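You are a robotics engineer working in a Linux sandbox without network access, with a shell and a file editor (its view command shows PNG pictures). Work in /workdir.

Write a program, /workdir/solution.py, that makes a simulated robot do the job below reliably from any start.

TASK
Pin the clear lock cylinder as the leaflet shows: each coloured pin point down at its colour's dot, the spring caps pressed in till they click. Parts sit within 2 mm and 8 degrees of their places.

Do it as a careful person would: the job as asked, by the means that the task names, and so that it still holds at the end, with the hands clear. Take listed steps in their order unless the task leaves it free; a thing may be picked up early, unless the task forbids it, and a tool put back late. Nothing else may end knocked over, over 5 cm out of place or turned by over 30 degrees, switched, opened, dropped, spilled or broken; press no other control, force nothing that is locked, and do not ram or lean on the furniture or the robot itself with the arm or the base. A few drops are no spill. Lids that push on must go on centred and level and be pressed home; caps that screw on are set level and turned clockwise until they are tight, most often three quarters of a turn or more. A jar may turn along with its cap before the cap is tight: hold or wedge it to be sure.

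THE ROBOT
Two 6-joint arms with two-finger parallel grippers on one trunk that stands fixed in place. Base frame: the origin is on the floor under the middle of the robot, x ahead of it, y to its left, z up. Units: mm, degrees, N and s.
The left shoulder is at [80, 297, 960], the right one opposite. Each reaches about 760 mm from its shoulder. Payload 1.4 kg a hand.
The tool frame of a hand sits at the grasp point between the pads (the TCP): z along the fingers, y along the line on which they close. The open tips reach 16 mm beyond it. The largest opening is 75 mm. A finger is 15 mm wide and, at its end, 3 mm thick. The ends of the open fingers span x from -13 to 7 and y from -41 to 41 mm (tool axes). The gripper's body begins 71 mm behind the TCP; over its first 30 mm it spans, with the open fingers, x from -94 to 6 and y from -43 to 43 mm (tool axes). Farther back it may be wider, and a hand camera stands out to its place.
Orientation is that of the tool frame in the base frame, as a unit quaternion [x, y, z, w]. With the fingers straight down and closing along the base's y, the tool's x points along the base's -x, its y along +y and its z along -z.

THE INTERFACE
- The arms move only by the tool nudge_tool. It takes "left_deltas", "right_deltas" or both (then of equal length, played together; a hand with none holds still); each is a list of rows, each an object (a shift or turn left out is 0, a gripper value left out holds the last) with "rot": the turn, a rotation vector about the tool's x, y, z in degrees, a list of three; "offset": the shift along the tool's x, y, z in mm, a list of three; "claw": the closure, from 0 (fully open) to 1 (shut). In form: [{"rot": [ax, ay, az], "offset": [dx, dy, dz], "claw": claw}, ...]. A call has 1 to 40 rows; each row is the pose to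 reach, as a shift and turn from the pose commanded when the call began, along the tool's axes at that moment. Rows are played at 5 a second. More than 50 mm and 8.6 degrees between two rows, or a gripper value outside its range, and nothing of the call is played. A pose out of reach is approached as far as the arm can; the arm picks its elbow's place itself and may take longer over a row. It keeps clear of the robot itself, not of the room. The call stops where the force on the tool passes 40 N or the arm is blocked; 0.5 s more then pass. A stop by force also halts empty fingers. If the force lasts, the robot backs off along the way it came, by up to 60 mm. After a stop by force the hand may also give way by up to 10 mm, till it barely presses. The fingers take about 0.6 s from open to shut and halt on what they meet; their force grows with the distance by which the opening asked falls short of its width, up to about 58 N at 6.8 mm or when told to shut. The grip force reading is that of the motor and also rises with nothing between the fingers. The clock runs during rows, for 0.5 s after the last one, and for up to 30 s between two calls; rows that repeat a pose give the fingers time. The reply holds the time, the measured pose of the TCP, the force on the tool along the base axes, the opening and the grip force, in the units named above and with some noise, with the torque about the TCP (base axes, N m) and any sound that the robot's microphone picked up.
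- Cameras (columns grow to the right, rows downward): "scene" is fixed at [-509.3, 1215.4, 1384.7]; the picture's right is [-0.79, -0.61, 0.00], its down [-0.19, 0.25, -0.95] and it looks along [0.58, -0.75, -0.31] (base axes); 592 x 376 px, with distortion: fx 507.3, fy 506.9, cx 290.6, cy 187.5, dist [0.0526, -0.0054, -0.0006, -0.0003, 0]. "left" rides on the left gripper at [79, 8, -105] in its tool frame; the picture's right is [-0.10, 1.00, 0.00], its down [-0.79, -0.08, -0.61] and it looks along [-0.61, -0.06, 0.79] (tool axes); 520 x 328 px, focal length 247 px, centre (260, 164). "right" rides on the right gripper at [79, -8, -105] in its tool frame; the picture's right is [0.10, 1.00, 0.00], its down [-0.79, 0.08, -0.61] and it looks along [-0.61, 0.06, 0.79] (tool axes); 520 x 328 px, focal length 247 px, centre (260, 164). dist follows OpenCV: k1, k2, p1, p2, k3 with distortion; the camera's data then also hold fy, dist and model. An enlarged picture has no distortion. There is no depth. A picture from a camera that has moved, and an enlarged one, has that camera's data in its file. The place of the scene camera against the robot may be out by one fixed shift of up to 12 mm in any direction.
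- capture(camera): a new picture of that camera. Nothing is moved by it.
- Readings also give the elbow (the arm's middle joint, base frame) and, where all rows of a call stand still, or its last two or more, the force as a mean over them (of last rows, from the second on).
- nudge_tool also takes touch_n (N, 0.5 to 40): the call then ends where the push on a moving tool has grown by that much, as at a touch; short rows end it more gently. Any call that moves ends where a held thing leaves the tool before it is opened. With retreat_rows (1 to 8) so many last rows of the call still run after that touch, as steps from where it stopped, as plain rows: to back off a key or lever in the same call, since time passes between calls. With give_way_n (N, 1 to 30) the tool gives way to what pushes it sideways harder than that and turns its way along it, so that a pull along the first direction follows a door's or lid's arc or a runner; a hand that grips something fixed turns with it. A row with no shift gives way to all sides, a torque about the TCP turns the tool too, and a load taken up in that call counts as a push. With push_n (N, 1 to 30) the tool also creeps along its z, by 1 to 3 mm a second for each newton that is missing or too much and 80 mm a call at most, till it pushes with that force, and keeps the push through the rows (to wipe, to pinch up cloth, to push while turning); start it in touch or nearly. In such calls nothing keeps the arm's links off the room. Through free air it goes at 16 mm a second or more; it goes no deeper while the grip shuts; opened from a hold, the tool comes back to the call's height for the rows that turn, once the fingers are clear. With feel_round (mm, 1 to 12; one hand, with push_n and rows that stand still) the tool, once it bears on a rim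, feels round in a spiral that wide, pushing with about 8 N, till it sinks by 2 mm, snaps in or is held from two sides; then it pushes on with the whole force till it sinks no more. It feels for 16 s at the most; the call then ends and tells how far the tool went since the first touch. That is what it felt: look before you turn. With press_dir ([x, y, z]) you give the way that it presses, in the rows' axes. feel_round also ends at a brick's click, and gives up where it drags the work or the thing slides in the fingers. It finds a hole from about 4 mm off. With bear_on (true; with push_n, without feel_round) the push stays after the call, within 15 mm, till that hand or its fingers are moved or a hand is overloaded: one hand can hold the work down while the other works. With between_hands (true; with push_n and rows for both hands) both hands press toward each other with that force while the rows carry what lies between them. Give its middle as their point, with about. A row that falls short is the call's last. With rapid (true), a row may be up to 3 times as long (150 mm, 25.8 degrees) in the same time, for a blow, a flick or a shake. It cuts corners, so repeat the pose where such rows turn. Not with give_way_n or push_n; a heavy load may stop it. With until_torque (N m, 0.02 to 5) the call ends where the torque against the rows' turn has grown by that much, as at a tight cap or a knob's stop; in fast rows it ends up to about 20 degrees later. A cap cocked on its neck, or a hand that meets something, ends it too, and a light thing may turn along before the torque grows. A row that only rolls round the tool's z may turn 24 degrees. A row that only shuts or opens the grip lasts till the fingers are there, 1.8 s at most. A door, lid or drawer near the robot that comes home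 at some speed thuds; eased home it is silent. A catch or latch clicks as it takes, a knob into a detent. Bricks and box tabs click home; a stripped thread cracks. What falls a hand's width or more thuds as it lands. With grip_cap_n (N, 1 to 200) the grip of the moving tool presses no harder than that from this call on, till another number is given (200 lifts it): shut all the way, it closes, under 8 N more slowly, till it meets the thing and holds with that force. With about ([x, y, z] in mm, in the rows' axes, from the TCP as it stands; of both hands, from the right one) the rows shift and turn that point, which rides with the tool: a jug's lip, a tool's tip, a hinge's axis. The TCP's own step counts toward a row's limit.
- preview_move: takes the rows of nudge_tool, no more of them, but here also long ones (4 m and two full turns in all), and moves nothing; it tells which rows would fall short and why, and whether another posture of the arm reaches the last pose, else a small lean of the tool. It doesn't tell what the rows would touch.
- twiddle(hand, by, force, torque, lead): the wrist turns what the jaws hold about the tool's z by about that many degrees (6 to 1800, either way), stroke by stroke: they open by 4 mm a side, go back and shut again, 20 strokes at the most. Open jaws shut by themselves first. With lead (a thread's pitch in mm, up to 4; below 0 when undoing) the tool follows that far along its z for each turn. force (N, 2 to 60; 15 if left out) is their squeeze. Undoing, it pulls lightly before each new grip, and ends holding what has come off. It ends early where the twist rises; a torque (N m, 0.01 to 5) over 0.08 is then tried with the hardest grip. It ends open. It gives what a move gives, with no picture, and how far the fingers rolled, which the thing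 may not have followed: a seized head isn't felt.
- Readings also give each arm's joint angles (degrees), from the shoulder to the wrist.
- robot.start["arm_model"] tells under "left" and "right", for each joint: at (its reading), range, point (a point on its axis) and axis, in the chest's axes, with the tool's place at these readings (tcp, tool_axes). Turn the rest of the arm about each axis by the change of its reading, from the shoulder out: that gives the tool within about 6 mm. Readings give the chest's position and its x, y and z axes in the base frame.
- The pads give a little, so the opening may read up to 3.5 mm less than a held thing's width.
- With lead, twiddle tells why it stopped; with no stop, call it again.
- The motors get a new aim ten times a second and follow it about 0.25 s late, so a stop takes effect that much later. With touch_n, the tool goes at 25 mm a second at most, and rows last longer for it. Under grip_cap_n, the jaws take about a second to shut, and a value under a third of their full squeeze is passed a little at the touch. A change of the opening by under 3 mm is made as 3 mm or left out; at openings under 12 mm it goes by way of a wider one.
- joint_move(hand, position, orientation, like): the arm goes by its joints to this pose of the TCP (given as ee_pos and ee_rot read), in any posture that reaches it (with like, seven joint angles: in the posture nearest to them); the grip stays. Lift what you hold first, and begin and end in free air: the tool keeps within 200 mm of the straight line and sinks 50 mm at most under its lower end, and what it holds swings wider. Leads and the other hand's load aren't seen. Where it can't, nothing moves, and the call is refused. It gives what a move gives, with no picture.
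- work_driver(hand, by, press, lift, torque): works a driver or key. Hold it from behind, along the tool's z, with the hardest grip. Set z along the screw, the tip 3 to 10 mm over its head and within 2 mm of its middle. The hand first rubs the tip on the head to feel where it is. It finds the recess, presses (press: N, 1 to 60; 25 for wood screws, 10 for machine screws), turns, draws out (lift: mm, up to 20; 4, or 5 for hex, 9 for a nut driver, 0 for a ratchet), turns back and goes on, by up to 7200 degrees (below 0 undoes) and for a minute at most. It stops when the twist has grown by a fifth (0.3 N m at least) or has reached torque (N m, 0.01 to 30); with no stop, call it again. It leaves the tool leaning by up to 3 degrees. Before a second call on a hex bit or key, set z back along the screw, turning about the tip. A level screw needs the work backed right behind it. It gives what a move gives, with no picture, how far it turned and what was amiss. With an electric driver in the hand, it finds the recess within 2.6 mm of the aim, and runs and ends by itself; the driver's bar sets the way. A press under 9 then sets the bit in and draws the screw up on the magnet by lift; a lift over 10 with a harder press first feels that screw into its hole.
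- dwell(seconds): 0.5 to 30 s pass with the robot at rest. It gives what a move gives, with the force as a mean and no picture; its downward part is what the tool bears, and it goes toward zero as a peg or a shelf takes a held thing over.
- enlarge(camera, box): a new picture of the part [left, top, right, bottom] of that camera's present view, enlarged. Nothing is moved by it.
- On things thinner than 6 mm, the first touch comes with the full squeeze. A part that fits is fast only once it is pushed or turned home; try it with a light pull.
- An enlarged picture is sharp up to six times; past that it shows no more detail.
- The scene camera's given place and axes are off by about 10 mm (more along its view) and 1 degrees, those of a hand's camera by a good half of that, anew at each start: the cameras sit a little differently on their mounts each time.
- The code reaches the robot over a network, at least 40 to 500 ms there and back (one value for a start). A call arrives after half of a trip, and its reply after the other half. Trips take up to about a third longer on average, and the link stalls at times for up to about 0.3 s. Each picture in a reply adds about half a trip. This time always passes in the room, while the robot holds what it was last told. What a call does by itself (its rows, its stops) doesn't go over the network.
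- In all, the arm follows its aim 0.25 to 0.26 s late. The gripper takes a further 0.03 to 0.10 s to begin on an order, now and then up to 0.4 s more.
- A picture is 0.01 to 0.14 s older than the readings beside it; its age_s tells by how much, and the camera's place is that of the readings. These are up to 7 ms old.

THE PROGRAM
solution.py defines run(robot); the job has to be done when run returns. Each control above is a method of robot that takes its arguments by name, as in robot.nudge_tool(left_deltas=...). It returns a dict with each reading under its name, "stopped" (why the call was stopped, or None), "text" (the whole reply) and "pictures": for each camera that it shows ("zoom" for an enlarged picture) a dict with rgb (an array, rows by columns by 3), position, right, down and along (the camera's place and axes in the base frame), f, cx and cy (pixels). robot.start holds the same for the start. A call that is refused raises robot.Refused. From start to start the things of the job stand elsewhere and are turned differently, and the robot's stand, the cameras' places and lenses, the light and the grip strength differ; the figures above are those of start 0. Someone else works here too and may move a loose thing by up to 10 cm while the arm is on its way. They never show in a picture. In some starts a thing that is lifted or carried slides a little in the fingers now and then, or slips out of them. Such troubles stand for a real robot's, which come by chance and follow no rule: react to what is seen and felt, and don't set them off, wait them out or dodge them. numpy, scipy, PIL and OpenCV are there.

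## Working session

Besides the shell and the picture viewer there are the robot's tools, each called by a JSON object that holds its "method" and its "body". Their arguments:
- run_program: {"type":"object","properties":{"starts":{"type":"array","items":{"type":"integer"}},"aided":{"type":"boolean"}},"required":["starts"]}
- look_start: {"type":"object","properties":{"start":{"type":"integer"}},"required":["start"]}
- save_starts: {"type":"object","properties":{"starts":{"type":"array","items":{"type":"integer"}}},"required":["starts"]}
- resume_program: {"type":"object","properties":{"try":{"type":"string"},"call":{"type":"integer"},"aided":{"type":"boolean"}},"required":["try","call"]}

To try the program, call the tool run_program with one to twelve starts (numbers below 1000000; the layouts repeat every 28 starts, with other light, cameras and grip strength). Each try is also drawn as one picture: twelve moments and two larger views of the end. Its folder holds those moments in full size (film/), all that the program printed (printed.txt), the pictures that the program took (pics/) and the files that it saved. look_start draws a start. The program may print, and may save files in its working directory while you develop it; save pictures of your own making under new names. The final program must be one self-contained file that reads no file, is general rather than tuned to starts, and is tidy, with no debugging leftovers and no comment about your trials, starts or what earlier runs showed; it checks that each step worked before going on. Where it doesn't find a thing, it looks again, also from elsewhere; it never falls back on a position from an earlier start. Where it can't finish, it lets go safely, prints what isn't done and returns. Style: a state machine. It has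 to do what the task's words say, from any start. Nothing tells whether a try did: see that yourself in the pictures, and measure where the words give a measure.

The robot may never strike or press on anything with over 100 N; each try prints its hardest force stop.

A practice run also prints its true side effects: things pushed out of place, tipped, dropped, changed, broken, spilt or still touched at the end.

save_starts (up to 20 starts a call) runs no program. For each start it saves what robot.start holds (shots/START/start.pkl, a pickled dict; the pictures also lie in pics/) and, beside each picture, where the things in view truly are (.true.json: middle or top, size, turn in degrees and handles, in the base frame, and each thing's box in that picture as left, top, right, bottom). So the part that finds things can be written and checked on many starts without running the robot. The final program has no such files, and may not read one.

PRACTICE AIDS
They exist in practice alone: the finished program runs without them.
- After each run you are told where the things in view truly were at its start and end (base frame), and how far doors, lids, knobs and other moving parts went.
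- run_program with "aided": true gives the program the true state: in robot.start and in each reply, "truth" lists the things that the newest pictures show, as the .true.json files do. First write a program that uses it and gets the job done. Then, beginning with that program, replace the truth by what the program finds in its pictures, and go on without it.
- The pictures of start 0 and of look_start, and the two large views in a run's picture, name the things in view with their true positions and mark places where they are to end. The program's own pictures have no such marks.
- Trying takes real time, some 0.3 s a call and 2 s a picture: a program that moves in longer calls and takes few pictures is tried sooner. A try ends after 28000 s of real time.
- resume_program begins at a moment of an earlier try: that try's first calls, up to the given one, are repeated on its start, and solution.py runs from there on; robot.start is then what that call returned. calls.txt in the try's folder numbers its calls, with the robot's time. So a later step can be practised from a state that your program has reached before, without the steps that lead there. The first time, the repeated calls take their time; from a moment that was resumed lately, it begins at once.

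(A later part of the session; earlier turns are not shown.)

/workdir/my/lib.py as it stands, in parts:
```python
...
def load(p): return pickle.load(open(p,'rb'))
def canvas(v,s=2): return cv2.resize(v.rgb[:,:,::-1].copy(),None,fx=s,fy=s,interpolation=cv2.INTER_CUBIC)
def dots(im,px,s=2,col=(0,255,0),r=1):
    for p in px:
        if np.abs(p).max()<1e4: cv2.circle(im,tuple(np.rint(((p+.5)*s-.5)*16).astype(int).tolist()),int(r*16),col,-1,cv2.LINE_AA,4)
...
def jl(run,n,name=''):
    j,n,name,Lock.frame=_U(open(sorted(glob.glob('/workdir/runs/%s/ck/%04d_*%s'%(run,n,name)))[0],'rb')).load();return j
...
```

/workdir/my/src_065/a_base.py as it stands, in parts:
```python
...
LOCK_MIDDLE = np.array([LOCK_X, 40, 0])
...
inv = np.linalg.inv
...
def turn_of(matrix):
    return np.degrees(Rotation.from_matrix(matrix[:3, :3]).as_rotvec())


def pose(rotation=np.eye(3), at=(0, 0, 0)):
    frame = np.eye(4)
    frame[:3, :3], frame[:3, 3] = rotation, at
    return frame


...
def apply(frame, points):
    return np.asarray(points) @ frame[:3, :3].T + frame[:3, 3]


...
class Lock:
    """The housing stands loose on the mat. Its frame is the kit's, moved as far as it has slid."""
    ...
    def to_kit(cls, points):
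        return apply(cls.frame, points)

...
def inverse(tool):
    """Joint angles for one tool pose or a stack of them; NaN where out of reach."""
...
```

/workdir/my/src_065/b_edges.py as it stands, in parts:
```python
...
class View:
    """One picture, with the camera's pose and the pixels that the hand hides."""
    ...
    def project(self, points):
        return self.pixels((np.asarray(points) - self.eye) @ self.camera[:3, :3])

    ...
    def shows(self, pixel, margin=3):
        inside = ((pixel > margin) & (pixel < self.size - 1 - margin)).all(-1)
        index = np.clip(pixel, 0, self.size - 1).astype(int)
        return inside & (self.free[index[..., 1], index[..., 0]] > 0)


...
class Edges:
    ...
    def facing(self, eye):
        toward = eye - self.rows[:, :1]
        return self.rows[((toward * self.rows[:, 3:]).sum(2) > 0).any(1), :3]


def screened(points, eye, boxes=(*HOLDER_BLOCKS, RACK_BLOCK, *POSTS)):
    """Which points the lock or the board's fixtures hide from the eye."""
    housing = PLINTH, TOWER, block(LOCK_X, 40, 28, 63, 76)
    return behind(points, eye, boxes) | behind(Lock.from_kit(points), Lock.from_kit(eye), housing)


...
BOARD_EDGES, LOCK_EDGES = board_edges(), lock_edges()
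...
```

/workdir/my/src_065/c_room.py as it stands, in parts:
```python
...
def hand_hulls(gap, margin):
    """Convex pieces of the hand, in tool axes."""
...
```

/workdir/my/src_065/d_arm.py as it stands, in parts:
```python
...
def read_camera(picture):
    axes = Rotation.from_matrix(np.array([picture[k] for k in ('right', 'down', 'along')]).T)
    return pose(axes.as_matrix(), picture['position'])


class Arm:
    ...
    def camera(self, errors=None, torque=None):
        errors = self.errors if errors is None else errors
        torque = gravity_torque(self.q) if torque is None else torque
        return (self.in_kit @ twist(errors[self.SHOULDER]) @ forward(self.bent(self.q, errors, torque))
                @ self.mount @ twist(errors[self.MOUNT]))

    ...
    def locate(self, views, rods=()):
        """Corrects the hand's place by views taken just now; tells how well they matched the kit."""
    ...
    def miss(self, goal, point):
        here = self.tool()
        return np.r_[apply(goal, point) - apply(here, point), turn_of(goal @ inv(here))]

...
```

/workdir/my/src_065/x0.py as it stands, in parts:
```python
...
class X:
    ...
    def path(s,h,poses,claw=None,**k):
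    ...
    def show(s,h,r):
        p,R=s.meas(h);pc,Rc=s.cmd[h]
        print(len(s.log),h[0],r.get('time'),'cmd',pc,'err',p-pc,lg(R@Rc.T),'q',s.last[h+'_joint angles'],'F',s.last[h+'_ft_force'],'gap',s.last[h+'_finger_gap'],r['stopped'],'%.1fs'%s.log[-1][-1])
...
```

```bash
cd /workdir; cat src/c_room.py src/e_parts.py; sed -n 1,30p src/f_find.py; grep -n '^def \|^class ' src/f_find.py src/g_plan.py
```

```text
# ---------------------------------------------------------------- the hand and the room round it

FULL_GAP = 75
FINGER_FACE = 6.3
FINGER_Z = np.array([-60, -50, -40, -13.7, 15.5])
FINGER_THICK = np.array([25, 23, 18.95, 8, 2.55])
FINGER_BACK = np.array([-94, -70, -52, -26, -3.])
FINGER_TIP = FINGER_Z[-1]


def hand_hulls(gap, margin):
    """Convex pieces of the hand, in tool axes."""
    hulls = [np.array(list(itertools.product((-94, 10), (-50, 50), (-58, -100))), float)]
    for side in (-1, 1):
        slices = [[(x, side * y, z + margin * (z == FINGER_TIP))
                   for x in (back - margin, FINGER_FACE + margin)
                   for y in (gap / 2 - margin, gap / 2 + thick + margin)]
                  for z, thick, back in zip(FINGER_Z, FINGER_THICK, FINGER_BACK)]
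        hulls += [np.array(a + b) for a, b in zip(slices, slices[1:])]
    return hulls


def finger_edges(gap):
    """The fingers' outline as their own camera sees it."""
    edges = Edges()
    for side in (-1, 1):
        def at(z, share=1.):
            return FINGER_FACE, side * (gap / 2 + share * np.interp(z, FINGER_Z, FINGER_THICK)), z
        edges.line(at(-40), at(-16), 14, [EX])
        edges.line(at(-12), at(13), 20, [EX])
        edges.line(at(14.5, .2), at(14.5, .7), 6, [EX])
    return edges.rows[:, :3]


@functools.cache
def hand_balls(gap):
    """Balls (x, y, z, radius) that fill the fingers, the gripper's body and the camera."""
    balls = []
    for z in (14.5, 11, 7, 2, -4, -11, -18, -26, -36, -48):
        radius = max(1.5, np.interp(z, FINGER_Z, FINGER_THICK) / 2)
        front, back = FINGER_FACE - radius, np.interp(z, FINGER_Z, FINGER_BACK) + radius
        for x in np.linspace(front, back, 2 + int((front - back) / (3 + radius))):
            balls += [(x, side * (gap / 2 + radius), z, radius) for side in (-1, 1)]
    balls += [(x, y, -70, 14) for x in (-2, -29, -56, -83) for y in (-44, -15, 15, 44)]
    balls += [(-44, 0, z, 42) for z in (-105, -140, -175)]
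    balls += [(x, 0, -118, 14) for x in (10, 35, 60)] + [(87, y, -115, 20) for y in (-6, 6)]
    return np.array(balls)


def link_balls(root, q):
    """Balls that fill an arm's links, from the elbow to the wrist."""
    elbow, fore, _, wrist = (root @ link_frames(q))[2:, :3, 3]
    points = np.vstack([np.linspace(elbow, fore, 6), (fore + wrist) / 2])
    return np.c_[points, np.full(len(points), 48)]


def body_rods(left, right):
    """The robot's beam and the arms' pedestals on it, given the shoulders' places."""
    across = unit(left - right)
    front = (left + right) / 2 + 55 * np.cross(across, EZ)
    return ([(front - down * EZ, across, 455, 35) for down in (125, 160)]
            + [(shoulder - 60 * EZ, EZ, 100, 58) for shoulder in (left, right)])


def carried(frames, balls):
    """Balls given in a frame, or in each of a stack of frames, as the kit sees them."""
    points = balls[:, :3] @ np.swapaxes(frames[..., :3, :3], -1, -2) + frames[..., None, :3, 3]
    return np.concatenate([points, np.broadcast_to(balls[:, 3:], points[..., :1].shape)], -1)


FIXTURES = [*HOLDER_BLOCKS, RACK_BLOCK, *POSTS, *[block(CRADLE_X, y, 30, 5, 17) for y in (-242, -145)],
            (BOARD[0], BOARD[2], 0, BOARD[1], BOARD[3], MAT_Z)]
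HOUSING = [PLINTH, TOWER, block(LOCK_X, 40, 34, 64, 74), block(LOCK_X, 40, 26, 64, 86)]


class Leaflet:
    """It stands somewhere behind the board; till it is found, all the room there counts as taken."""

    FACE, HALF_WIDTH, MARGIN = unit([-.9, 0, .43]), 210, 18
    frame = None

    @classmethod
    def distance(cls, points):
        room = (points - (BOARD[1] + 12) * EX) @ cls.FACE
        if cls.frame is None:
            return room
        local = apply(inv(cls.frame), points)
        return np.maximum(room, np.maximum(local @ cls.FACE, np.abs(local[:, 1]) - cls.HALF_WIDTH) - cls.MARGIN)


def clearance(balls, rods=(), boxes=FIXTURES, far=30):
    """The least distance of each set of balls from bench, leaflet, lock, boxes and rods.

    A rod is (middle, axis, half length, radius). Distances beyond far are not told apart.
    """
    def around(local, bounds):
        """For each of the bounds that some balls come near: its index, theirs, and their middles."""
        local = np.ascontiguousarray(local.T)
        low, high = (local - radii).min(1) - far, (local + radii).max(1) + far
        for k in np.nonzero(((bounds[:, 0] < high) & (bounds[:, 1] > low)).all(1))[0]:
            near = np.nonzero(local[2] - radii - far < bounds[k, 1, 2])[0]
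            yield k, near, local.take(near, 1)

    points, radii = balls[..., :3].reshape(-1, 3), balls[..., 3].ravel()
    room = np.minimum(points[:, 2], Leaflet.distance(points))
    for local, group in ((Lock.from_kit(points), HOUSING), (points, boxes)):
        corners = np.reshape(group, (-1, 2, 3))
        for k, near, some in around(local, corners):
            beyond = some - np.clip(some, *corners[k, :, :, None])
            room[near] = np.minimum(room[near], np.sqrt((beyond**2).sum(0)))
    if len(rods):
        middles, axes, halves, widths = map(np.array, zip(*rods))
        extents = halves[:, None] * np.abs(axes) + widths[:, None]
        for k, near, some in around(points, np.stack([middles - extents, middles + extents], 1)):
            way = some - middles[k, :, None]
            along = np.abs(axes[k] @ way)
            across = np.sqrt(np.maximum((way**2).sum(0) - along**2, 0))
            beyond = np.maximum(along - halves[k], 0)**2 + np.maximum(across - widths[k], 0)**2
            room[near] = np.minimum(room[near], np.sqrt(beyond))
    return np.minimum((room - radii).reshape(balls.shape[:-1]).min(-1), far)
# ---------------------------------------------------------------- the loose parts
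# A part's frame lies at the end that goes in first; z runs to its other end. For core and key,
# y is the side that must be up.

PROFILES = {colour: [(0, 2.5), (4, 6), (length - .8, 6), (length, 5.2)]
            for colour, length in PIN_LENGTH.items()}
PROFILES.update(driver=[(0, 4.5), (1.5, 6), (18.5, 6), (20, 4.5)],
                cap=[(0, 5.1), (20, 5.1), (20.9, 6), (26, 6), (26, 8), (36, 8), (37, 7)],
                core=[(0, 22), (2.5, 24.7), (128, 24.7), (128, 28), (146, 28)])
CAP_SHANK = 26
COIL_R, COIL_PITCH, COILS, WIRE_R = 4.7, 3.23, 6, .55
STOWED = dict(key=(KEY_X, -82, 44.8), core=(CRADLE_X, -131, 40.2))
SEATED = dict(key=(LOCK_X, 98.4, 58.8), core=(LOCK_X, 104.2, 58.8))
TRAVEL = dict(core=128, key=140)            # from the first touch to the seat
NOSE = dict(core=(0, 0, 0), key=(0, -10, 0))
BUTT = dict(core=(0, 17, 146), key=(0, -4.7, 199.5))
SHEAR_Z, CAP_HOME_Z = 83, 104.1
KEYWAY = (3.6, -18.3, 8.3)                  # half width, floor and roof
KEY_HALF, KEY_SHOULDER, KEY_LENGTH = 3, 140, 199.5
KEY_BLADE = (-KEY_HALF, -17.4, 0), (KEY_HALF, 6.8, KEY_SHOULDER)
BOW, BOW_R = np.array([0, -4.7, 172.5]), 27
KEY_LINES = [((-17.4, 6), (-17.4, 140)), ((6.8, 122), (6.8, 140)), ((12.3, 140), (12.3, 151)),
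             ((-21.7, 140), (12.3, 140)), ((-17.4, 6), (-13, 0)), ((-13, 0), (-7.4, 0)),
             ((-7.4, 0), (-1.4, 6))]
ALONG_BORE = turn([90, 0, 0])
ON_EDGE = pose(turn([85.1, 0, 0]), (0, 0, 25.5))    # the middle of the key when it stands on the mat


def round_edges(profile, eye):
    """The rims and flanks of a turned part that an eye sees."""
    edges = Edges()
    corners = np.array([(profile[0][0], 0), *profile, (profile[-1][0], 0)], float)
    normals = unit(np.diff(corners, axis=0))[:, ::-1] * (-1, 1)
    facing = np.arctan2(eye[1], eye[0])

    def outward(a):
        return np.stack([np.cos(facing + a), np.sin(facing + a), 0 * a], -1)

    for k, (z, radius) in enumerate(corners[1:-1]):
        out = outward(np.linspace(0, 2 * np.pi, int(14 + 1.5 * radius), endpoint=False))
        edges.add(z * EZ + radius * out, np.cross(EZ, out),
                  [up * EZ + side * out for up, side in normals[k:k + 2]])
    for (z, radius), (end, next_radius) in zip(profile, profile[1:]):
        if radius == next_radius and norm(eye[:2]) > radius:
            for out in outward(np.arccos(radius / norm(eye[:2])) * np.array([-1, 1])):
                edges.line(z * EZ + radius * out, end * EZ + radius * out,
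                           int(min(end - z, 20 + (end - z) / 2) / 1.5), [eye])
    return unhidden(edges.facing(eye), profile, eye)


def unhidden(rows, profile, eye):
    """Those edges that a turned body doesn't hide from the eye."""
    heights, radii = np.transpose(profile)
    ahead = rows[:, :1] + unit(eye - rows[:, :1]) * radii.max() * np.linspace(.1, 5, 30)[:, None]
    return rows[~(norm(ahead[..., :2]) < np.interp(ahead[..., 2], heights, radii, 0, 0) - .15).any(1)]


def cap_edges(eye):
    """The brass plug, and the near side of its spring, which is wound left-handed."""
    edges, plug = Edges(), PROFILES['cap'][1:]
    turns = np.linspace(0, COILS, 14 * COILS)[:, None]
    out = np.cos(2 * np.pi * turns) * EX - np.sin(2 * np.pi * turns) * EY
    wire = COIL_R * out + (WIRE_R + COIL_PITCH * turns) * EZ
    along = COIL_PITCH * EZ - 2 * np.pi * COIL_R * np.cross(EZ, out)
    near = out @ unit(eye * (1, 1, 0)) > -.3
    for side in (-WIRE_R, WIRE_R):
        edges.add((wire + side * unit(np.cross(along, eye - wire)))[near], along[near], [eye])
    return np.vstack([round_edges(plug, eye), unhidden(edges.facing(eye), plug, eye)])


def core_edges(eye):
    edges, (half, floor, roof) = Edges(), KEYWAY
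    slot = [(-half, floor, 146), (half, floor, 146), (half, roof, 146), (-half, roof, 146)]
    for a, b, count in zip(slot, slot[1:] + slot, (5, 20, 5, 20)):
        edges.line(a, b, count, [EZ])
    for side in (-1, 1):
        edges.line((1.5 * side, 28, 132), (1.5 * side, 28, 144), 12, [EY])
    return np.vstack([round_edges(PROFILES['core'], eye), edges.facing(eye)])


def key_edges(eye):
    """The key's outline, but for its cuts, which differ from lock to lock."""
    edges, side = Edges(), np.sign(eye[0]) * EX
    for a, b in KEY_LINES:
        count = 4 + int(norm(np.subtract(a, b)) / 4)
        edges.line(KEY_HALF * side + (0, *a), KEY_HALF * side + (0, *b), count, [side])
    edges.circle(KEY_HALF * side + BOW + 13 * EZ, 7, side, 20)
    a = np.radians(np.arange(-135, 136, 6))[:, None]
    out = np.cos(a) * EZ + np.sin(a) * EY
    for face in (side, -side):
        edges.add(KEY_HALF * face + BOW + BOW_R * out, np.cross(EX, out), [face, out])
    for (a, b), out in zip(KEY_LINES[1:3] + KEY_LINES[5:], (EY, EY, -EZ, EY - EZ)):
        edges.line((0, *a) - KEY_HALF * side, (0, *b) - KEY_HALF * side, 6, [out])
    return edges.facing(eye)


class Part:
    """A part and its pose: in the kit's frame while loose, the tool's while held, then the lock's."""

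    def __init__(self, kind, frame):
        self.kind, self.frame = kind, frame
        self.small = kind not in ('core', 'key')
        self.length = KEY_LENGTH if kind == 'key' else PROFILES[kind][-1][0]

    @classmethod
    def at(cls, kind, middle, axis):
        part = cls(kind, pose(turn([0, 0, heading(axis) + 90]) @ turn([angle(axis, EZ), 0, 0]), middle))
        part.frame = shifted(part.frame, -part.length / 2 * part.axis)
        return part

    @property
    def axis(self):
        return self.frame[:3, 2]

    @property
    def tip(self):
        return self.frame[:3, 3]

    @property
    def middle(self):
        return self.tip + self.length / 2 * self.axis

    def moved(self, frame):
        return Part(self.kind, frame @ self.frame)

    def reversed(self):
        return Part.at(self.kind, self.middle, -self.axis)

    def edges(self, eye):
        special = dict(core=core_edges, key=key_edges, cap=cap_edges).get(self.kind)
        return special(eye) if special else round_edges(PROFILES[self.kind], eye)

    def rods(self):
        if self.kind == 'key':
            return ([(apply(self.frame, BOW), self.frame[:3, 0], KEY_HALF, BOW_R)]
                    + [(apply(self.frame, (0, y, 75)), self.axis, 75, 4) for y in (-13, -5, 3)])
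        profile = PROFILES[self.kind]
        return [(self.tip + (z + end) / 2 * self.axis, self.axis, (end - z) / 2, max(radius, other))
                for (z, radius), (end, other) in zip(profile, profile[1:]) if end > z]

    def balls(self):
        """Balls that roughly fill the part, in its own frame."""
        if self.kind == 'key':
            return np.array([(0, y, z, KEY_HALF) for y in (-14, 4) for z in range(4, 200, 12)]
                            + [(*BOW + side * (BOW_R - KEY_HALF) * EY, KEY_HALF) for side in (-1, 1)])
        profile = np.array(PROFILES[self.kind])
        return np.array([(0, 0, z, np.interp(z, *profile.T))
                         for z in np.linspace(profile[1, 1], self.length - profile[-2, 1], 5)])

    def fit(self, views, spread, about=None, hidden=screened):
        """The part moved to match the views, and the share of its edges that were found.

        spread is the covariance of its shift and turn in its own axes, about a point of it.
        """
        pivot = pose(at=self.length / 2 * EZ if about is None else about)
        if self.small:
            spread = block_diag(spread[:5, :5], 25**2)

        def stepped(x):
            return self.frame @ pivot @ twist([*x[:5], 0] if self.small else x) @ inv(pivot)

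        def spun(spin):
            def tried(x):
                return stepped(x) @ pose(turn(self.small * (spin + x[5]) * EZ))

            def outline(eye, x, view):
                rows = self.edges(eye)
                return rows[~hidden(apply(tried(x), rows[:, 0]), view.eye)]

            x, _, share = fit_edges(views, outline, lambda x, view: inv(view.camera) @ tried(x), spread, slack=.9)
            return Part(self.kind, stepped(x)), share

        return max(map(spun, range(0, 360, 72 if self.kind == 'cap' else 360)), key=lambda fit: fit[1])


def rods_of(parts):
    return [rod for part in parts for rod in part.rods()]


def in_chamber(kind, k):
    """A pin or cap as it sits in a chamber once the key is in."""
    z = SHEAR_Z - PIN_LENGTH.get(kind, 0) if kind != 'cap' else CAP_HOME_Z
    return Part(kind, pose(at=(LOCK_X, CHAMBERS[k], z)))


def squared(held):
    """A part, given in the tool's frame, as the shutting pads centre it and turn it square."""
    if not held.small:
        return held
    pinched = held.tip + np.clip((9 * EZ - held.tip) @ held.axis, 0, held.length) * held.axis
    axis = unit(held.axis * (1, 0, 1))
    if abs(held.axis[1]) > .9:
        pinched, axis = held.middle, np.sign(held.axis[1]) * EY
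    return Part(held.kind, pose(swing(held.axis, axis), pinched * (1, 0, 1)) @ shifted(held.frame, -pinched))
# ---------------------------------------------------------------- finding the parts

TINTS = dict(red=(1, .38, .35), yellow=(1, .87, .3), green=(.48, 1, .57), orange=(1, .63, .33),
             blue=(.35, .54, 1), purple=(.79, .48, 1), driver=(1, .93, .86), cap=(1, .78, .35))
CRISP = 10000
SIGHTS = dict(core=((120, 100), (10, 80)), key=((170, 90), (40, 90)))     # close-ups: where, how wide


def complex_of(pixels):
    return np.ascontiguousarray(pixels, np.float32).view(np.complex64)[..., 0]


def pixels_of(numbers):
    return np.ascontiguousarray(numbers, np.complex64)[..., None].view(np.float32)


def grain(view):
    """How the edges run in a picture, as doubled angles; near CRISP in size where one stands out."""
    image = np.sqrt(view.smooth())
    field = ((cv2.Sobel(image, -1, 1, 0) + 1j * cv2.Sobel(image, -1, 0, 1))**2).sum(2)
    field = pixels_of(field / (np.abs(field) + 4 + .2 * cv2.blur(np.abs(field), (9, 9))))
    return (CRISP * (cv2.blur(field, (45, 45)) - cv2.GaussianBlur(field, (0, 0), .8))).astype(np.int16)


@functools.cache
def stencil(kind):
    """A turned part's outline: points and steps (along it, to its side, toward the eye), and
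    for each the end that must face the eye for it to show."""
    profile, rows = PROFILES[kind], []
    if kind == 'cap':
src/f_find.py:9:def complex_of(pixels):
src/f_find.py:13:def pixels_of(numbers):
src/f_find.py:17:def grain(view):
src/f_find.py:26:def stencil(kind):
src/f_find.py:51:def out_of_sight(points, eye):
src/f_find.py:55:def in_sight(view, points, margin=8, hidden=out_of_sight):
src/f_find.py:61:def likeness(views, grains, kind, middles, axes):
src/f_find.py:87:def key_likeness(views, grains, rows, frames):
src/f_find.py:100:def terrain(points):
src/f_find.py:109:def resting(kind, spots, yaws, slopes):
src/f_find.py:120:def sunk(kind, middles, axes):
src/f_find.py:131:def peaks(points, scores, apart, count):
src/f_find.py:140:def climb(score, middles, axes, shift, tilt, rng, draws):
src/f_find.py:153:def busy_spots(views, grains, spots):
src/f_find.py:165:def white_of(view):
src/f_find.py:174:def tints(views, clouds, hidden=out_of_sight):
src/f_find.py:186:def discord(views, kind, middles, axes, hidden=out_of_sight):
src/f_find.py:197:class Search:
src/f_find.py:373:def bench_spots(step):
src/f_find.py:378:def find_leaflet(views):
src/f_find.py:397:def sights_of(part):
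src/f_find.py:403:def refit(part, views, shift, hidden=screened):
src/f_find.py:420:def best_fit(part, fit, guesses, good):
src/f_find.py:436:def confirm(part, views, rods):
src/f_find.py:453:def fit_in_hand(held, tool, views):
src/f_find.py:477:def seen_in_lock(part, views):
src/f_find.py:497:def dot_colours(views):
src/f_find.py:506:def overlap(a, b):
src/f_find.py:511:def select(candidates, wanted, known, least):
src/g_plan.py:9:def pinch(axes, on_part, on_pads):
src/g_plan.py:14:def core_grips():
src/g_plan.py:22:def key_grips():
src/g_plan.py:40:def small_grips(kind):
src/g_plan.py:58:def grips(kind):
src/g_plan.py:64:def settled_grips(kind):
src/g_plan.py:72:class Site:
src/g_plan.py:107:def mouth_of(hole):
src/g_plan.py:114:def seat_of(kind, short=0):
src/g_plan.py:119:def hole_site(hole):
src/g_plan.py:123:def bore_site(kind):
src/g_plan.py:130:def site_of(part):
src/g_plan.py:138:def free_places(kind, rods, count, rng):
src/g_plan.py:152:def stood_up(frames):
src/g_plan.py:157:def leg_costs(arms, ways, frames, site):
src/g_plan.py:164:def edge_site(arms, rods, rng):
src/g_plan.py:173:def refuge(arms, kind, rods, rng):
src/g_plan.py:183:def reach_of(grip):
src/g_plan.py:189:def sink_of(grip):
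src/g_plan.py:194:def posture_cost(arm, tools, approach):
src/g_plan.py:210:def backed(tools, height):
src/g_plan.py:217:def opened(tools, by):
src/g_plan.py:224:def best_stand(tools, costs, approach, width, rods):
src/g_plan.py:244:def best_plan(arms, kind, source, target, rods, limit):
src/g_plan.py:265:def relay_plan(arms, kind, source, target, rods, limit, rng):
src/g_plan.py:285:def best_touch(arms, point, approach, rods):
src/g_plan.py:302:def glances():
src/g_plan.py:310:def viewpoint(arm, point, distance, fault, rods, room=18):
src/g_plan.py:327:def vantages(arms, spots, weights, count, rng):
```

```bash
cd /workdir; export OMP_NUM_THREADS=1 OPENBLAS_NUM_THREADS=1; cat > my/rp.py <<'EOF'
exec(open('/workdir/my/lib.py').read())
j=jl('066_start3046',171,'choose')
A=j.arms[1]
print('066 errors',A.errors.reshape(6,6)); print(A.in_kit)
run='/workdir/runs/065_start3046/pics/'
def pic(n):
    f=glob.glob(run+'%03d_*.png'%n)[0]; d=json.load(open(f[:-3]+'json')); d['rgb']=cv2.imread(f)[:,:,::-1].copy(); return d,f.split('_')[-1][:-4]
def setq(a,d):
    tool=read_camera(d)@inv(a.mount); q=inverse(inv(a.shoulder)@tool)
    moved=q-a.q
    a.way=np.clip(a.way+moved*(np.abs(moved)>.04)/.15,-1,1)
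    keep=np.ones(len(a.errors)); keep[a.REST]=np.exp(-.003-np.abs(moved)/3-np.abs(moved).max()/20)
    a.errors=a.errors*keep; a.spread=a.spread*np.outer(keep,keep)+np.diag((1-keep**2)*a.DOUBT**2)
    a.q=a.aim=q; a.lag=np.zeros(6)
def vw(a,d):
    hidden=[apply(inv(a.lens),h) for h in hand_hulls(a.gap,1)]
    return View(d,a.camera(),hidden)
if __name__=='__main__':
    names=sorted(int(os.path.basename(f).split('_')[0]) for f in glob.glob(run+'*_right.png'))
    A.gap=14
    for n in names[1:48]:
        d,_=pic(n); setq(A,d); A.gap=14 if n<250 else 55
        b=A.tool(); v=vw(A,d); s=A.locate([v])
        print(n,'share %.2f'%s,'corr',-A.miss(b,(0,0,10))[:3].round(1),'pad',apply(A.tool(),(0,0,12)).round(1),'q',A.q.round(),'lock',np.r_[(Lock.to_kit(LOCK_MIDDLE)-LOCK_MIDDLE)[:2],turn_of(Lock.frame)[2]].round(1))
EOF
python3 my/rp.py; sed -n 395,496p src/f_find.py
```

```text
066 errors [[-0.01 -0.08  0.03 -3.73 -1.34  1.06]
 [-0.51  2.77 -8.44  0.26  0.58  0.05]
 [-4.04 -3.05 -0.57  0.08 -0.49  0.16]
 [ 0.    0.04  0.02  0.3   0.73  0.  ]
 [-0.17 -0.06 -0.02 -0.09 -0.05 -0.02]
 [-0.07  0.   -0.01 -0.   -0.02 -0.04]]
[[   1.      0.      0.   -450.85]
 [   0.      1.      0.   -145.43]
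 [   0.      0.      1.    221.77]
 [   0.      0.      0.      1.  ]]
34 share 0.75 corr [ 0.7 -0.7  0.1] pad [-176.2   -1.8  188.8] q [28. 22. 88. 76.  0. -0.] lock [-0.   0.1 -0.1]
37 share 0.80 corr [-0.1 -0.1  0.1] pad [-166.   -51.8  182.1] q [11. 17. 96. 70. 10. 15.] lock [-0.1  0.1 -0.1]
39 share 0.82 corr [-0.2 -0.1  0.1] pad [-175.2  -59.4  170.4] q [ 11.  14. 103.  65.  16. -18.] lock [-0.  -0.1 -0.1]
42 share 0.67 corr [-1.5  0.2 -0.7] pad [-119.   -48.4  191.1] q [ 33.  20.  96.  66. -23. -50.] lock [ 0.  -0.1 -0.1]
45 share 0.76 corr [ 0.  -0.2 -0.2] pad [ -85.7 -105.   174.7] q [ 2. 38. 68. 82. 10. -3.] lock [ 0.2  0.1 -0.1]
47 share 0.76 corr [-0.4  0.6  0. ] pad [-188.5  -34.1  176. ] q [ 30.  -7. 125.  43.  -6. -13.] lock [ 0.2  0.  -0.1]
50 share 0.78 corr [-0.3 -0.7  0.2] pad [-203.1   73.6  187.2] q [ 43.  19.  91.  78. -15.  89.] lock [-0.2  0.1  0. ]
52 share 0.78 corr [ 0.2 -0.   0.1] pad [-194.8  -73.   195.1] q [  6. -12. 126.  47.  18.  -3.] lock [-0.   0.1  0. ]
134 share 0.84 corr [-1.2  1.5 -0.3] pad [-87.8  89.4 113.5] q [ 28.  18. 119.   8.   6.  25.] lock [-0.1  0.  -0. ]
137 share 0.81 corr [-2.5  0.1 -1. ] pad [-177.4 -120.1   36.7] q [-25.  26. 145.  15.  38. 105.] lock [-0.1  0.  -0. ]
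150 share 0.42 corr [0.9 0.2 1.4] pad [-120.2  115.    81.2] q [ 37.  28. 152. -65.   4.  -2.] lock [-0.  -0.1 -0. ]
164 share 0.53 corr [0.5 0.3 0.6] pad [-173.3   40.5   40.9] q [ 34.  15. 157. -36.  -1.   1.] lock [-0.  -0.1  0. ]
175 share 0.84 corr [-0.4 -0.9 -0.5] pad [-120.3  -90.9   88.4] q [-18.  57.  89.  77.  51.  43.] lock [0.1 0.  0.1]
178 share 0.83 corr [-0.1 -0.1 -0.1] pad [-120.2  -91.1   88.3] q [-18.  57.  89.  77.  51.  43.] lock [0.1 0.1 0.1]
189 share 0.80 corr [ 0.8 -2.3 -1. ] pad [-113.7  -99.7   80.9] q [-19.  57.  88.  75.  51.  43.] lock [0.  0.2 0.1]
200 share 0.82 corr [ 0.4 -0.4  0.2] pad [-113.5 -100.    81.9] q [-19.  57.  88.  74.  51.  43.] lock [0.  0.2 0.1]
211 share 0.83 corr [-0.2  0.1  0.2] pad [-114.5  -98.6   85.9] q [-19.  57.  88.  76.  52.  43.] lock [0.  0.  0.2]
222 share 0.83 corr [ 0.  -0.5 -0.2] pad [-115.7  -99.6   85. ] q [-19.  57.  88.  76.  52.  43.] lock [0.1 0.1 0.1]
233 share 0.82 corr [-0.  -0.4 -0.2] pad [-118.2  -99.5   84.6] q [-19.  57.  89.  75.  51.  43.] lock [0.1 0.2 0.2]
244 share 0.80 corr [-0.4  0.2 -0.1] pad [-113.9  -99.9   85. ] q [-19.  57.  87.  76.  51.  44.] lock [0.1 0.1 0.2]
248 share 0.58 corr [0.  0.4 0.3] pad [   9.2 -144.2   55.2] q [ 1. 39. 94. 27. -1.  5.] lock [ 0.2 -0.1  0.2]
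256 share 0.74 corr [-0.7  0.9  0.2] pad [ -40.8 -269.8   72.4] q [-18.  36.  93.  41.  13. -41.] lock [-0.1  0.   0.2]
261 share 0.73 corr [-0.2  0.4 -0.1] pad [ -36.  -279.3   69.7] q [-19.  38.  90.  41.  13. -43.] lock [-0.1  0.1  0.2]
271 share 0.62 corr [-1.7  0.6 -0.1] pad [  -8.2 -161.7   47.4] q [ -4.  49.  76.  61.  21. -95.] lock [-0.2  0.2  0.2]
295 share 0.64 corr [-0.4 -0.1 -0. ] pad [ -3.3 -79.9  78. ] q [-8. 44. 93. 29. 42. 25.] lock [ 0.  -0.   0.3]
298 share 0.61 corr [-0.2  1.  -0.1] pad [  82.7 -271.2   77.1] q [-24.  63.  51.  48.  38.  -9.] lock [ 0.  -0.   0.3]
310 share 0.42 corr [ 0.   2.3 -0. ] pad [  -3.6 -226.1   54.3] q [-23.  43.  95.  25.  38.  -9.] lock [0.  0.  0.3]
324 share 0.00 corr [-0. -0. -0.] pad [  -5.3 -217.4   53.3] q [-22.  43.  96.  24.  39.  -7.] lock [0.  0.  0.3]
336 share 0.00 corr [-0. -0. -0.] pad [  -4.9 -217.6   53.4] q [-22.  43.  96.  24.  39.  -8.] lock [0.  0.  0.3]
349 share 0.00 corr [-0. -0. -0.] pad [  -5.  -217.3   53.1] q [-22.  43.  96.  24.  39.  -8.] lock [0.  0.  0.3]
363 share 0.00 corr [-0. -0. -0.] pad [  -5.2 -217.    53.4] q [-23.  43.  96.  24.  40.  -7.] lock [0.  0.  0.3]
376 share 0.00 corr [-0. -0. -0.] pad [  -4.  -217.7   54.4] q [-22.  43.  96.  24.  39.  -7.] lock [0.  0.  0.3]
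380 share 0.00 corr [-0. -0. -0.] pad [  -5.3 -229.9   52.6] q [-24.  44.  94.  26.  40.  -9.] lock [0.  0.  0.3]
394 share 0.00 corr [-0. -0. -0.] pad [  -4.8 -218.9   53.4] q [-22.  43.  96.  24.  39.  -7.] lock [0.  0.  0.3]
408 share 0.00 corr [-0. -0. -0.] pad [  -4.7 -218.3   55. ] q [-22.  42.  96.  24.  39.  -7.] lock [0.  0.  0.3]
422 share 0.00 corr [-0. -0. -0.] pad [  -4.7 -218.4   53.9] q [-22.  42.  96.  24.  39.  -7.] lock [0.  0.  0.3]
433 share 0.00 corr [-0. -0. -0.] pad [  -4.1 -217.7   54. ] q [-22.  43.  96.  24.  39.  -7.] lock [0.  0.  0.3]
446 share 0.00 corr [-0. -0. -0.] pad [  -4.5 -217.6   54.3] q [-22.  43.  96.  24.  40.  -7.] lock [0.  0.  0.3]
450 share 0.00 corr [-0. -0. -0.] pad [  -5.6 -230.7   52.7] q [-24.  43.  94.  25.  40.  -9.] lock [0.  0.  0.3]
464 share 0.00 corr [-0. -0. -0.] pad [  -5.1 -218.2   54.1] q [-22.  42.  96.  23.  39.  -7.] lock [0.  0.  0.3]
477 share 0.00 corr [-0. -0. -0.] pad [  -3.3 -218.    53.4] q [-22.  42.  99.  20.  39.  -6.] lock [0.  0.  0.3]
490 share 0.00 corr [-0. -0. -0.] pad [  -4.2 -216.9   53.8] q [-23.  40. 102.  16.  40.  -5.] lock [0.  0.  0.3]
502 share 0.00 corr [-0. -0. -0.] pad [  -3.3 -217.1   54.1] q [-22.  40. 101.  16.  40.  -5.] lock [0.  0.  0.3]
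516 share 0.00 corr [-0. -0. -0.] pad [  -3.8 -216.5   54.2] q [-22.  40. 102.  15.  40.  -4.] lock [0.  0.  0.3]
520 share 0.00 corr [-0. -0. -0.] pad [  -6.2 -229.2   54.1] q [-24.  41. 100.  17.  40.  -7.] lock [0.  0.  0.3]
534 share 0.00 corr [-0. -0. -0.] pad [  -4.6 -217.8   55.4] q [-23.  40. 101.  17.  40.  -5.] lock [0.  0.  0.3]
547 share 0.00 corr [-0. -0. -0.] pad [  -4.5 -217.4   54.2] q [-23.  40. 104.  13.  40.  -4.] lock [0.  0.  0.3]


def sights_of(part):
    """The close-ups that a part is measured in, as (point, span)."""
    return [(part.tip + z * part.axis, span)
            for z, span in SIGHTS.get(part.kind, [(part.length / 2, part.length + 20)])]


def refit(part, views, shift, hidden=screened):
    """Fits a part that may be off by shift mm, keeping it on what it stands or lies on."""
    def fit(guess, *doubt):
        return guess.fit(views, np.diag(doubt)**2, hidden=hidden)

    if not part.small:
        return fit(part, shift, shift / 2, shift, .5, 1, 2)
    if abs(part.axis[2]) > .98:
        return fit(part, shift, shift, .2, .3, .3, .1)
    leaning = fit(part, shift, .7, shift, 3, 3 * shift, .1)
    if abs(part.axis[2]) > .45 or np.ptp(terrain(apply(part.frame, part.balls()[:, :3]))):
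        return leaning
    middles, axes = resting(part.kind, part.middle[None], np.radians([heading(part.axis)]), 1)
    flat = fit(Part.at(part.kind, middles[0], axes[0]), shift, .2, shift, .7, 3 * shift, .1)
    return flat if flat[1] > leaning[1] - .08 else leaning


def best_fit(part, fit, guesses, good):
    """What fit(guess, shift) makes of a part's pose or, where that is clearly better, of other guesses."""
    def merit(result):
        found, share = result
        return share - min(.002 * (angle(found.axis, part.axis) + norm(found.middle - part.middle)), .05)

    usual = fit(part, 1.5)
    if usual[1] > good:
        return usual
    results = [fit(guess, 2.5) for guess in guesses]
    for kept in (5, 3, 2):
        results += [fit(found, 1.5) for found, _ in sorted(results, key=merit)[-kept:]]
    best = max(results, key=merit)
    return best if merit(best) > merit(usual) + .04 else usual


def confirm(part, views, rods):
    """The part as close-ups show it near the place where it is thought to be, or None."""
    def hidden(points, eye):
        return screened(points, eye) | behind_rods(points, eye, rods)

    def fit(guess, shift):
        ways = [guess] + [guess.reversed()] * (part.kind in PIN_LENGTH)
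        return max((refit(way, views, shift, hidden) for way in ways), key=lambda result: result[1])

    middle, yaws = pose(at=part.middle), (-12, 12) if part.small and abs(part.axis[2]) < .98 else ()
    steps = [(*turn(a * EZ) @ (far, 0, 0), 0, 0, yaw)
             for far, yaw in [(4, 0), (8, 0), *[(4, yaw) for yaw in yaws]] for a in range(0, 360, 60)]
    found, share = best_fit(part, fit, [part.moved(middle @ twist(step) @ inv(middle)) for step in steps], .72)
    off_colour = part.kind in PIN_LENGTH and discord(views, part.kind, found.middle[None], found.axis) > .25
    return found if share > .5 and not off_colour else None


def fit_in_hand(held, tool, views):
    """A held part's pose in the tool's frame, or None; it may have slid and turned between the pads."""
    def fit(guess, shift):
        rock = shift if held.kind == 'key' else 1
        axes, doubt = np.kron(np.eye(2), guess.frame[:3, :3]), np.diag([shift, .6, shift, rock, 4, rock])
        found, share = guess.moved(tool).fit(views, axes.T @ doubt**2 @ axes, apply(inv(guess.frame), 9 * EZ))
        return found.moved(inv(tool)), share

    pads = pose(at=9 * EZ)
    slips = [(x, 0, z, 0, tilt, 0) for tilt in (0, -6, 6, -12, 12, -20, 20, -30, 30, -42, 42)
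             for x, z in ((-2, -1.5), (2, 1.5))] + [(x, 0, .7 * x, 0, 0, 0) for x in (-10, -6, 6, 10)]
    guesses = [held.moved(pads @ twist(slip) @ inv(pads)) for slip in slips]
    if held.kind == 'key':
        # Once off its shoulder, the key is pinched across its round bow.
        bow = pose(at=-apply(held.frame, BOW))
        guesses += [held.moved(twist(slip) @ bow)
                    for slip in np.random.default_rng(0).normal((4, 0, 17, 0, 0, 0), (3, 0, 4, 3, 5, 3), (40, 6))]
    found, share = best_fit(held, fit, guesses, .78 if held.small else .62)
    # One picture tells little of a small part's distance from the camera.
    sight = unit(9 * EZ - apply(inv(tool), views[0].eye))
    farther = (apply(found.frame @ inv(held.frame), 9 * EZ) - 9 * EZ) @ sight
    return found.moved(pose(at=-.7 * held.small * farther * sight)) if share > .4 else None


def seen_in_lock(part, views):
    """Whether the views show a pin or cap in its place, through the clear housing."""
    def plated(points, eye):
        x0, y0, _, x1, y1, top = TOWER
        plates = (x0, y0, top - 2, x1, y1, top), (x0, y0, 0, x1, y0 + 2, top), (x0, y1 - 2, 0, x1, y1, top)
        return behind(Lock.from_kit(points), Lock.from_kit(eye), plates)

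    def but_top(points, eye):
        return plated(points, eye) | (points[:, 2] < points[:, 2].max() - 2.5)

    found, share = part.moved(Lock.frame).fit(views, np.diag([.3, .3, .8, .3, .3, 1])**2, hidden=but_top)
    if part.kind not in PIN_LENGTH:
        return share > .55 and discord(views, part.kind, found.middle[None], found.axis, plated)[0] < .22
    patch = found.tip + found.length * EZ + np.random.default_rng(0).uniform(-1, 1, (30, 3)) * (3, 1, 0)
    on, beside = (np.log(tints(views, np.array([patch - far * EY, patch + far * EY]), plated)) for far in (2, 9))
    hue = np.log(TINTS[part.kind]) - np.log(TINTS[part.kind]).mean()
    # An empty chamber shows the core's brass, so a warm colour has to stand out more.
    return share > .3 and (on - beside).mean(0) @ hue > (.25 if hue.argmax() == 0 else .13) * hue @ hue
```

```bash
cd /workdir; export OMP_NUM_THREADS=1 OPENBLAS_NUM_THREADS=1; cat > my/rp2.py <<'EOF'
__name__='x'
exec(open('/workdir/my/rp.py').read())
names=sorted(int(os.path.basename(f).split('_')[0]) for f in glob.glob(run+'*_right.png'))
ims=[]
def ov(v,s=2):
    im=canvas(v,s)
    for E,F,col in((BOARD_EDGES,pose(),(0,255,0)),(LOCK_EDGES,Lock.frame,(255,0,255))):
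        P=apply(F,E.facing(apply(inv(F),v.eye))[:,0]);P=P[~screened(P,v.eye)];px=v.project(P);dots(im,px[v.shows(px)],s,col,1.2)
    return im
for n in names[1:]:
    if n>340: break
    d,_=pic(n); setq(A,d); A.gap=14 if n<250 else 0 if n==295 else 60
    v=vw(A,d); s=A.locate([v]) if n<300 else 0
    if n in(295,298,310,324):
        im=ov(v,1.5);cv2.putText(im,str(n),(5,20),0,.7,(0,255,255),2);ims.append(im)
show(ims,2)
EOF
python3 my/rp2.py
```

```text
066 errors [[-0.01 -0.08  0.03 -3.73 -1.34  1.06]
 [-0.51  2.77 -8.44  0.26  0.58  0.05]
 [-4.04 -3.05 -0.57  0.08 -0.49  0.16]
 [ 0.    0.04  0.02  0.3   0.73  0.  ]
 [-0.17 -0.06 -0.02 -0.09 -0.05 -0.02]
 [-0.07  0.   -0.01 -0.   -0.02 -0.04]]
[[   1.      0.      0.   -450.85]
 [   0.      1.      0.   -145.43]
 [   0.      0.      1.    221.77]
 [   0.      0.      0.      1.  ]]
```

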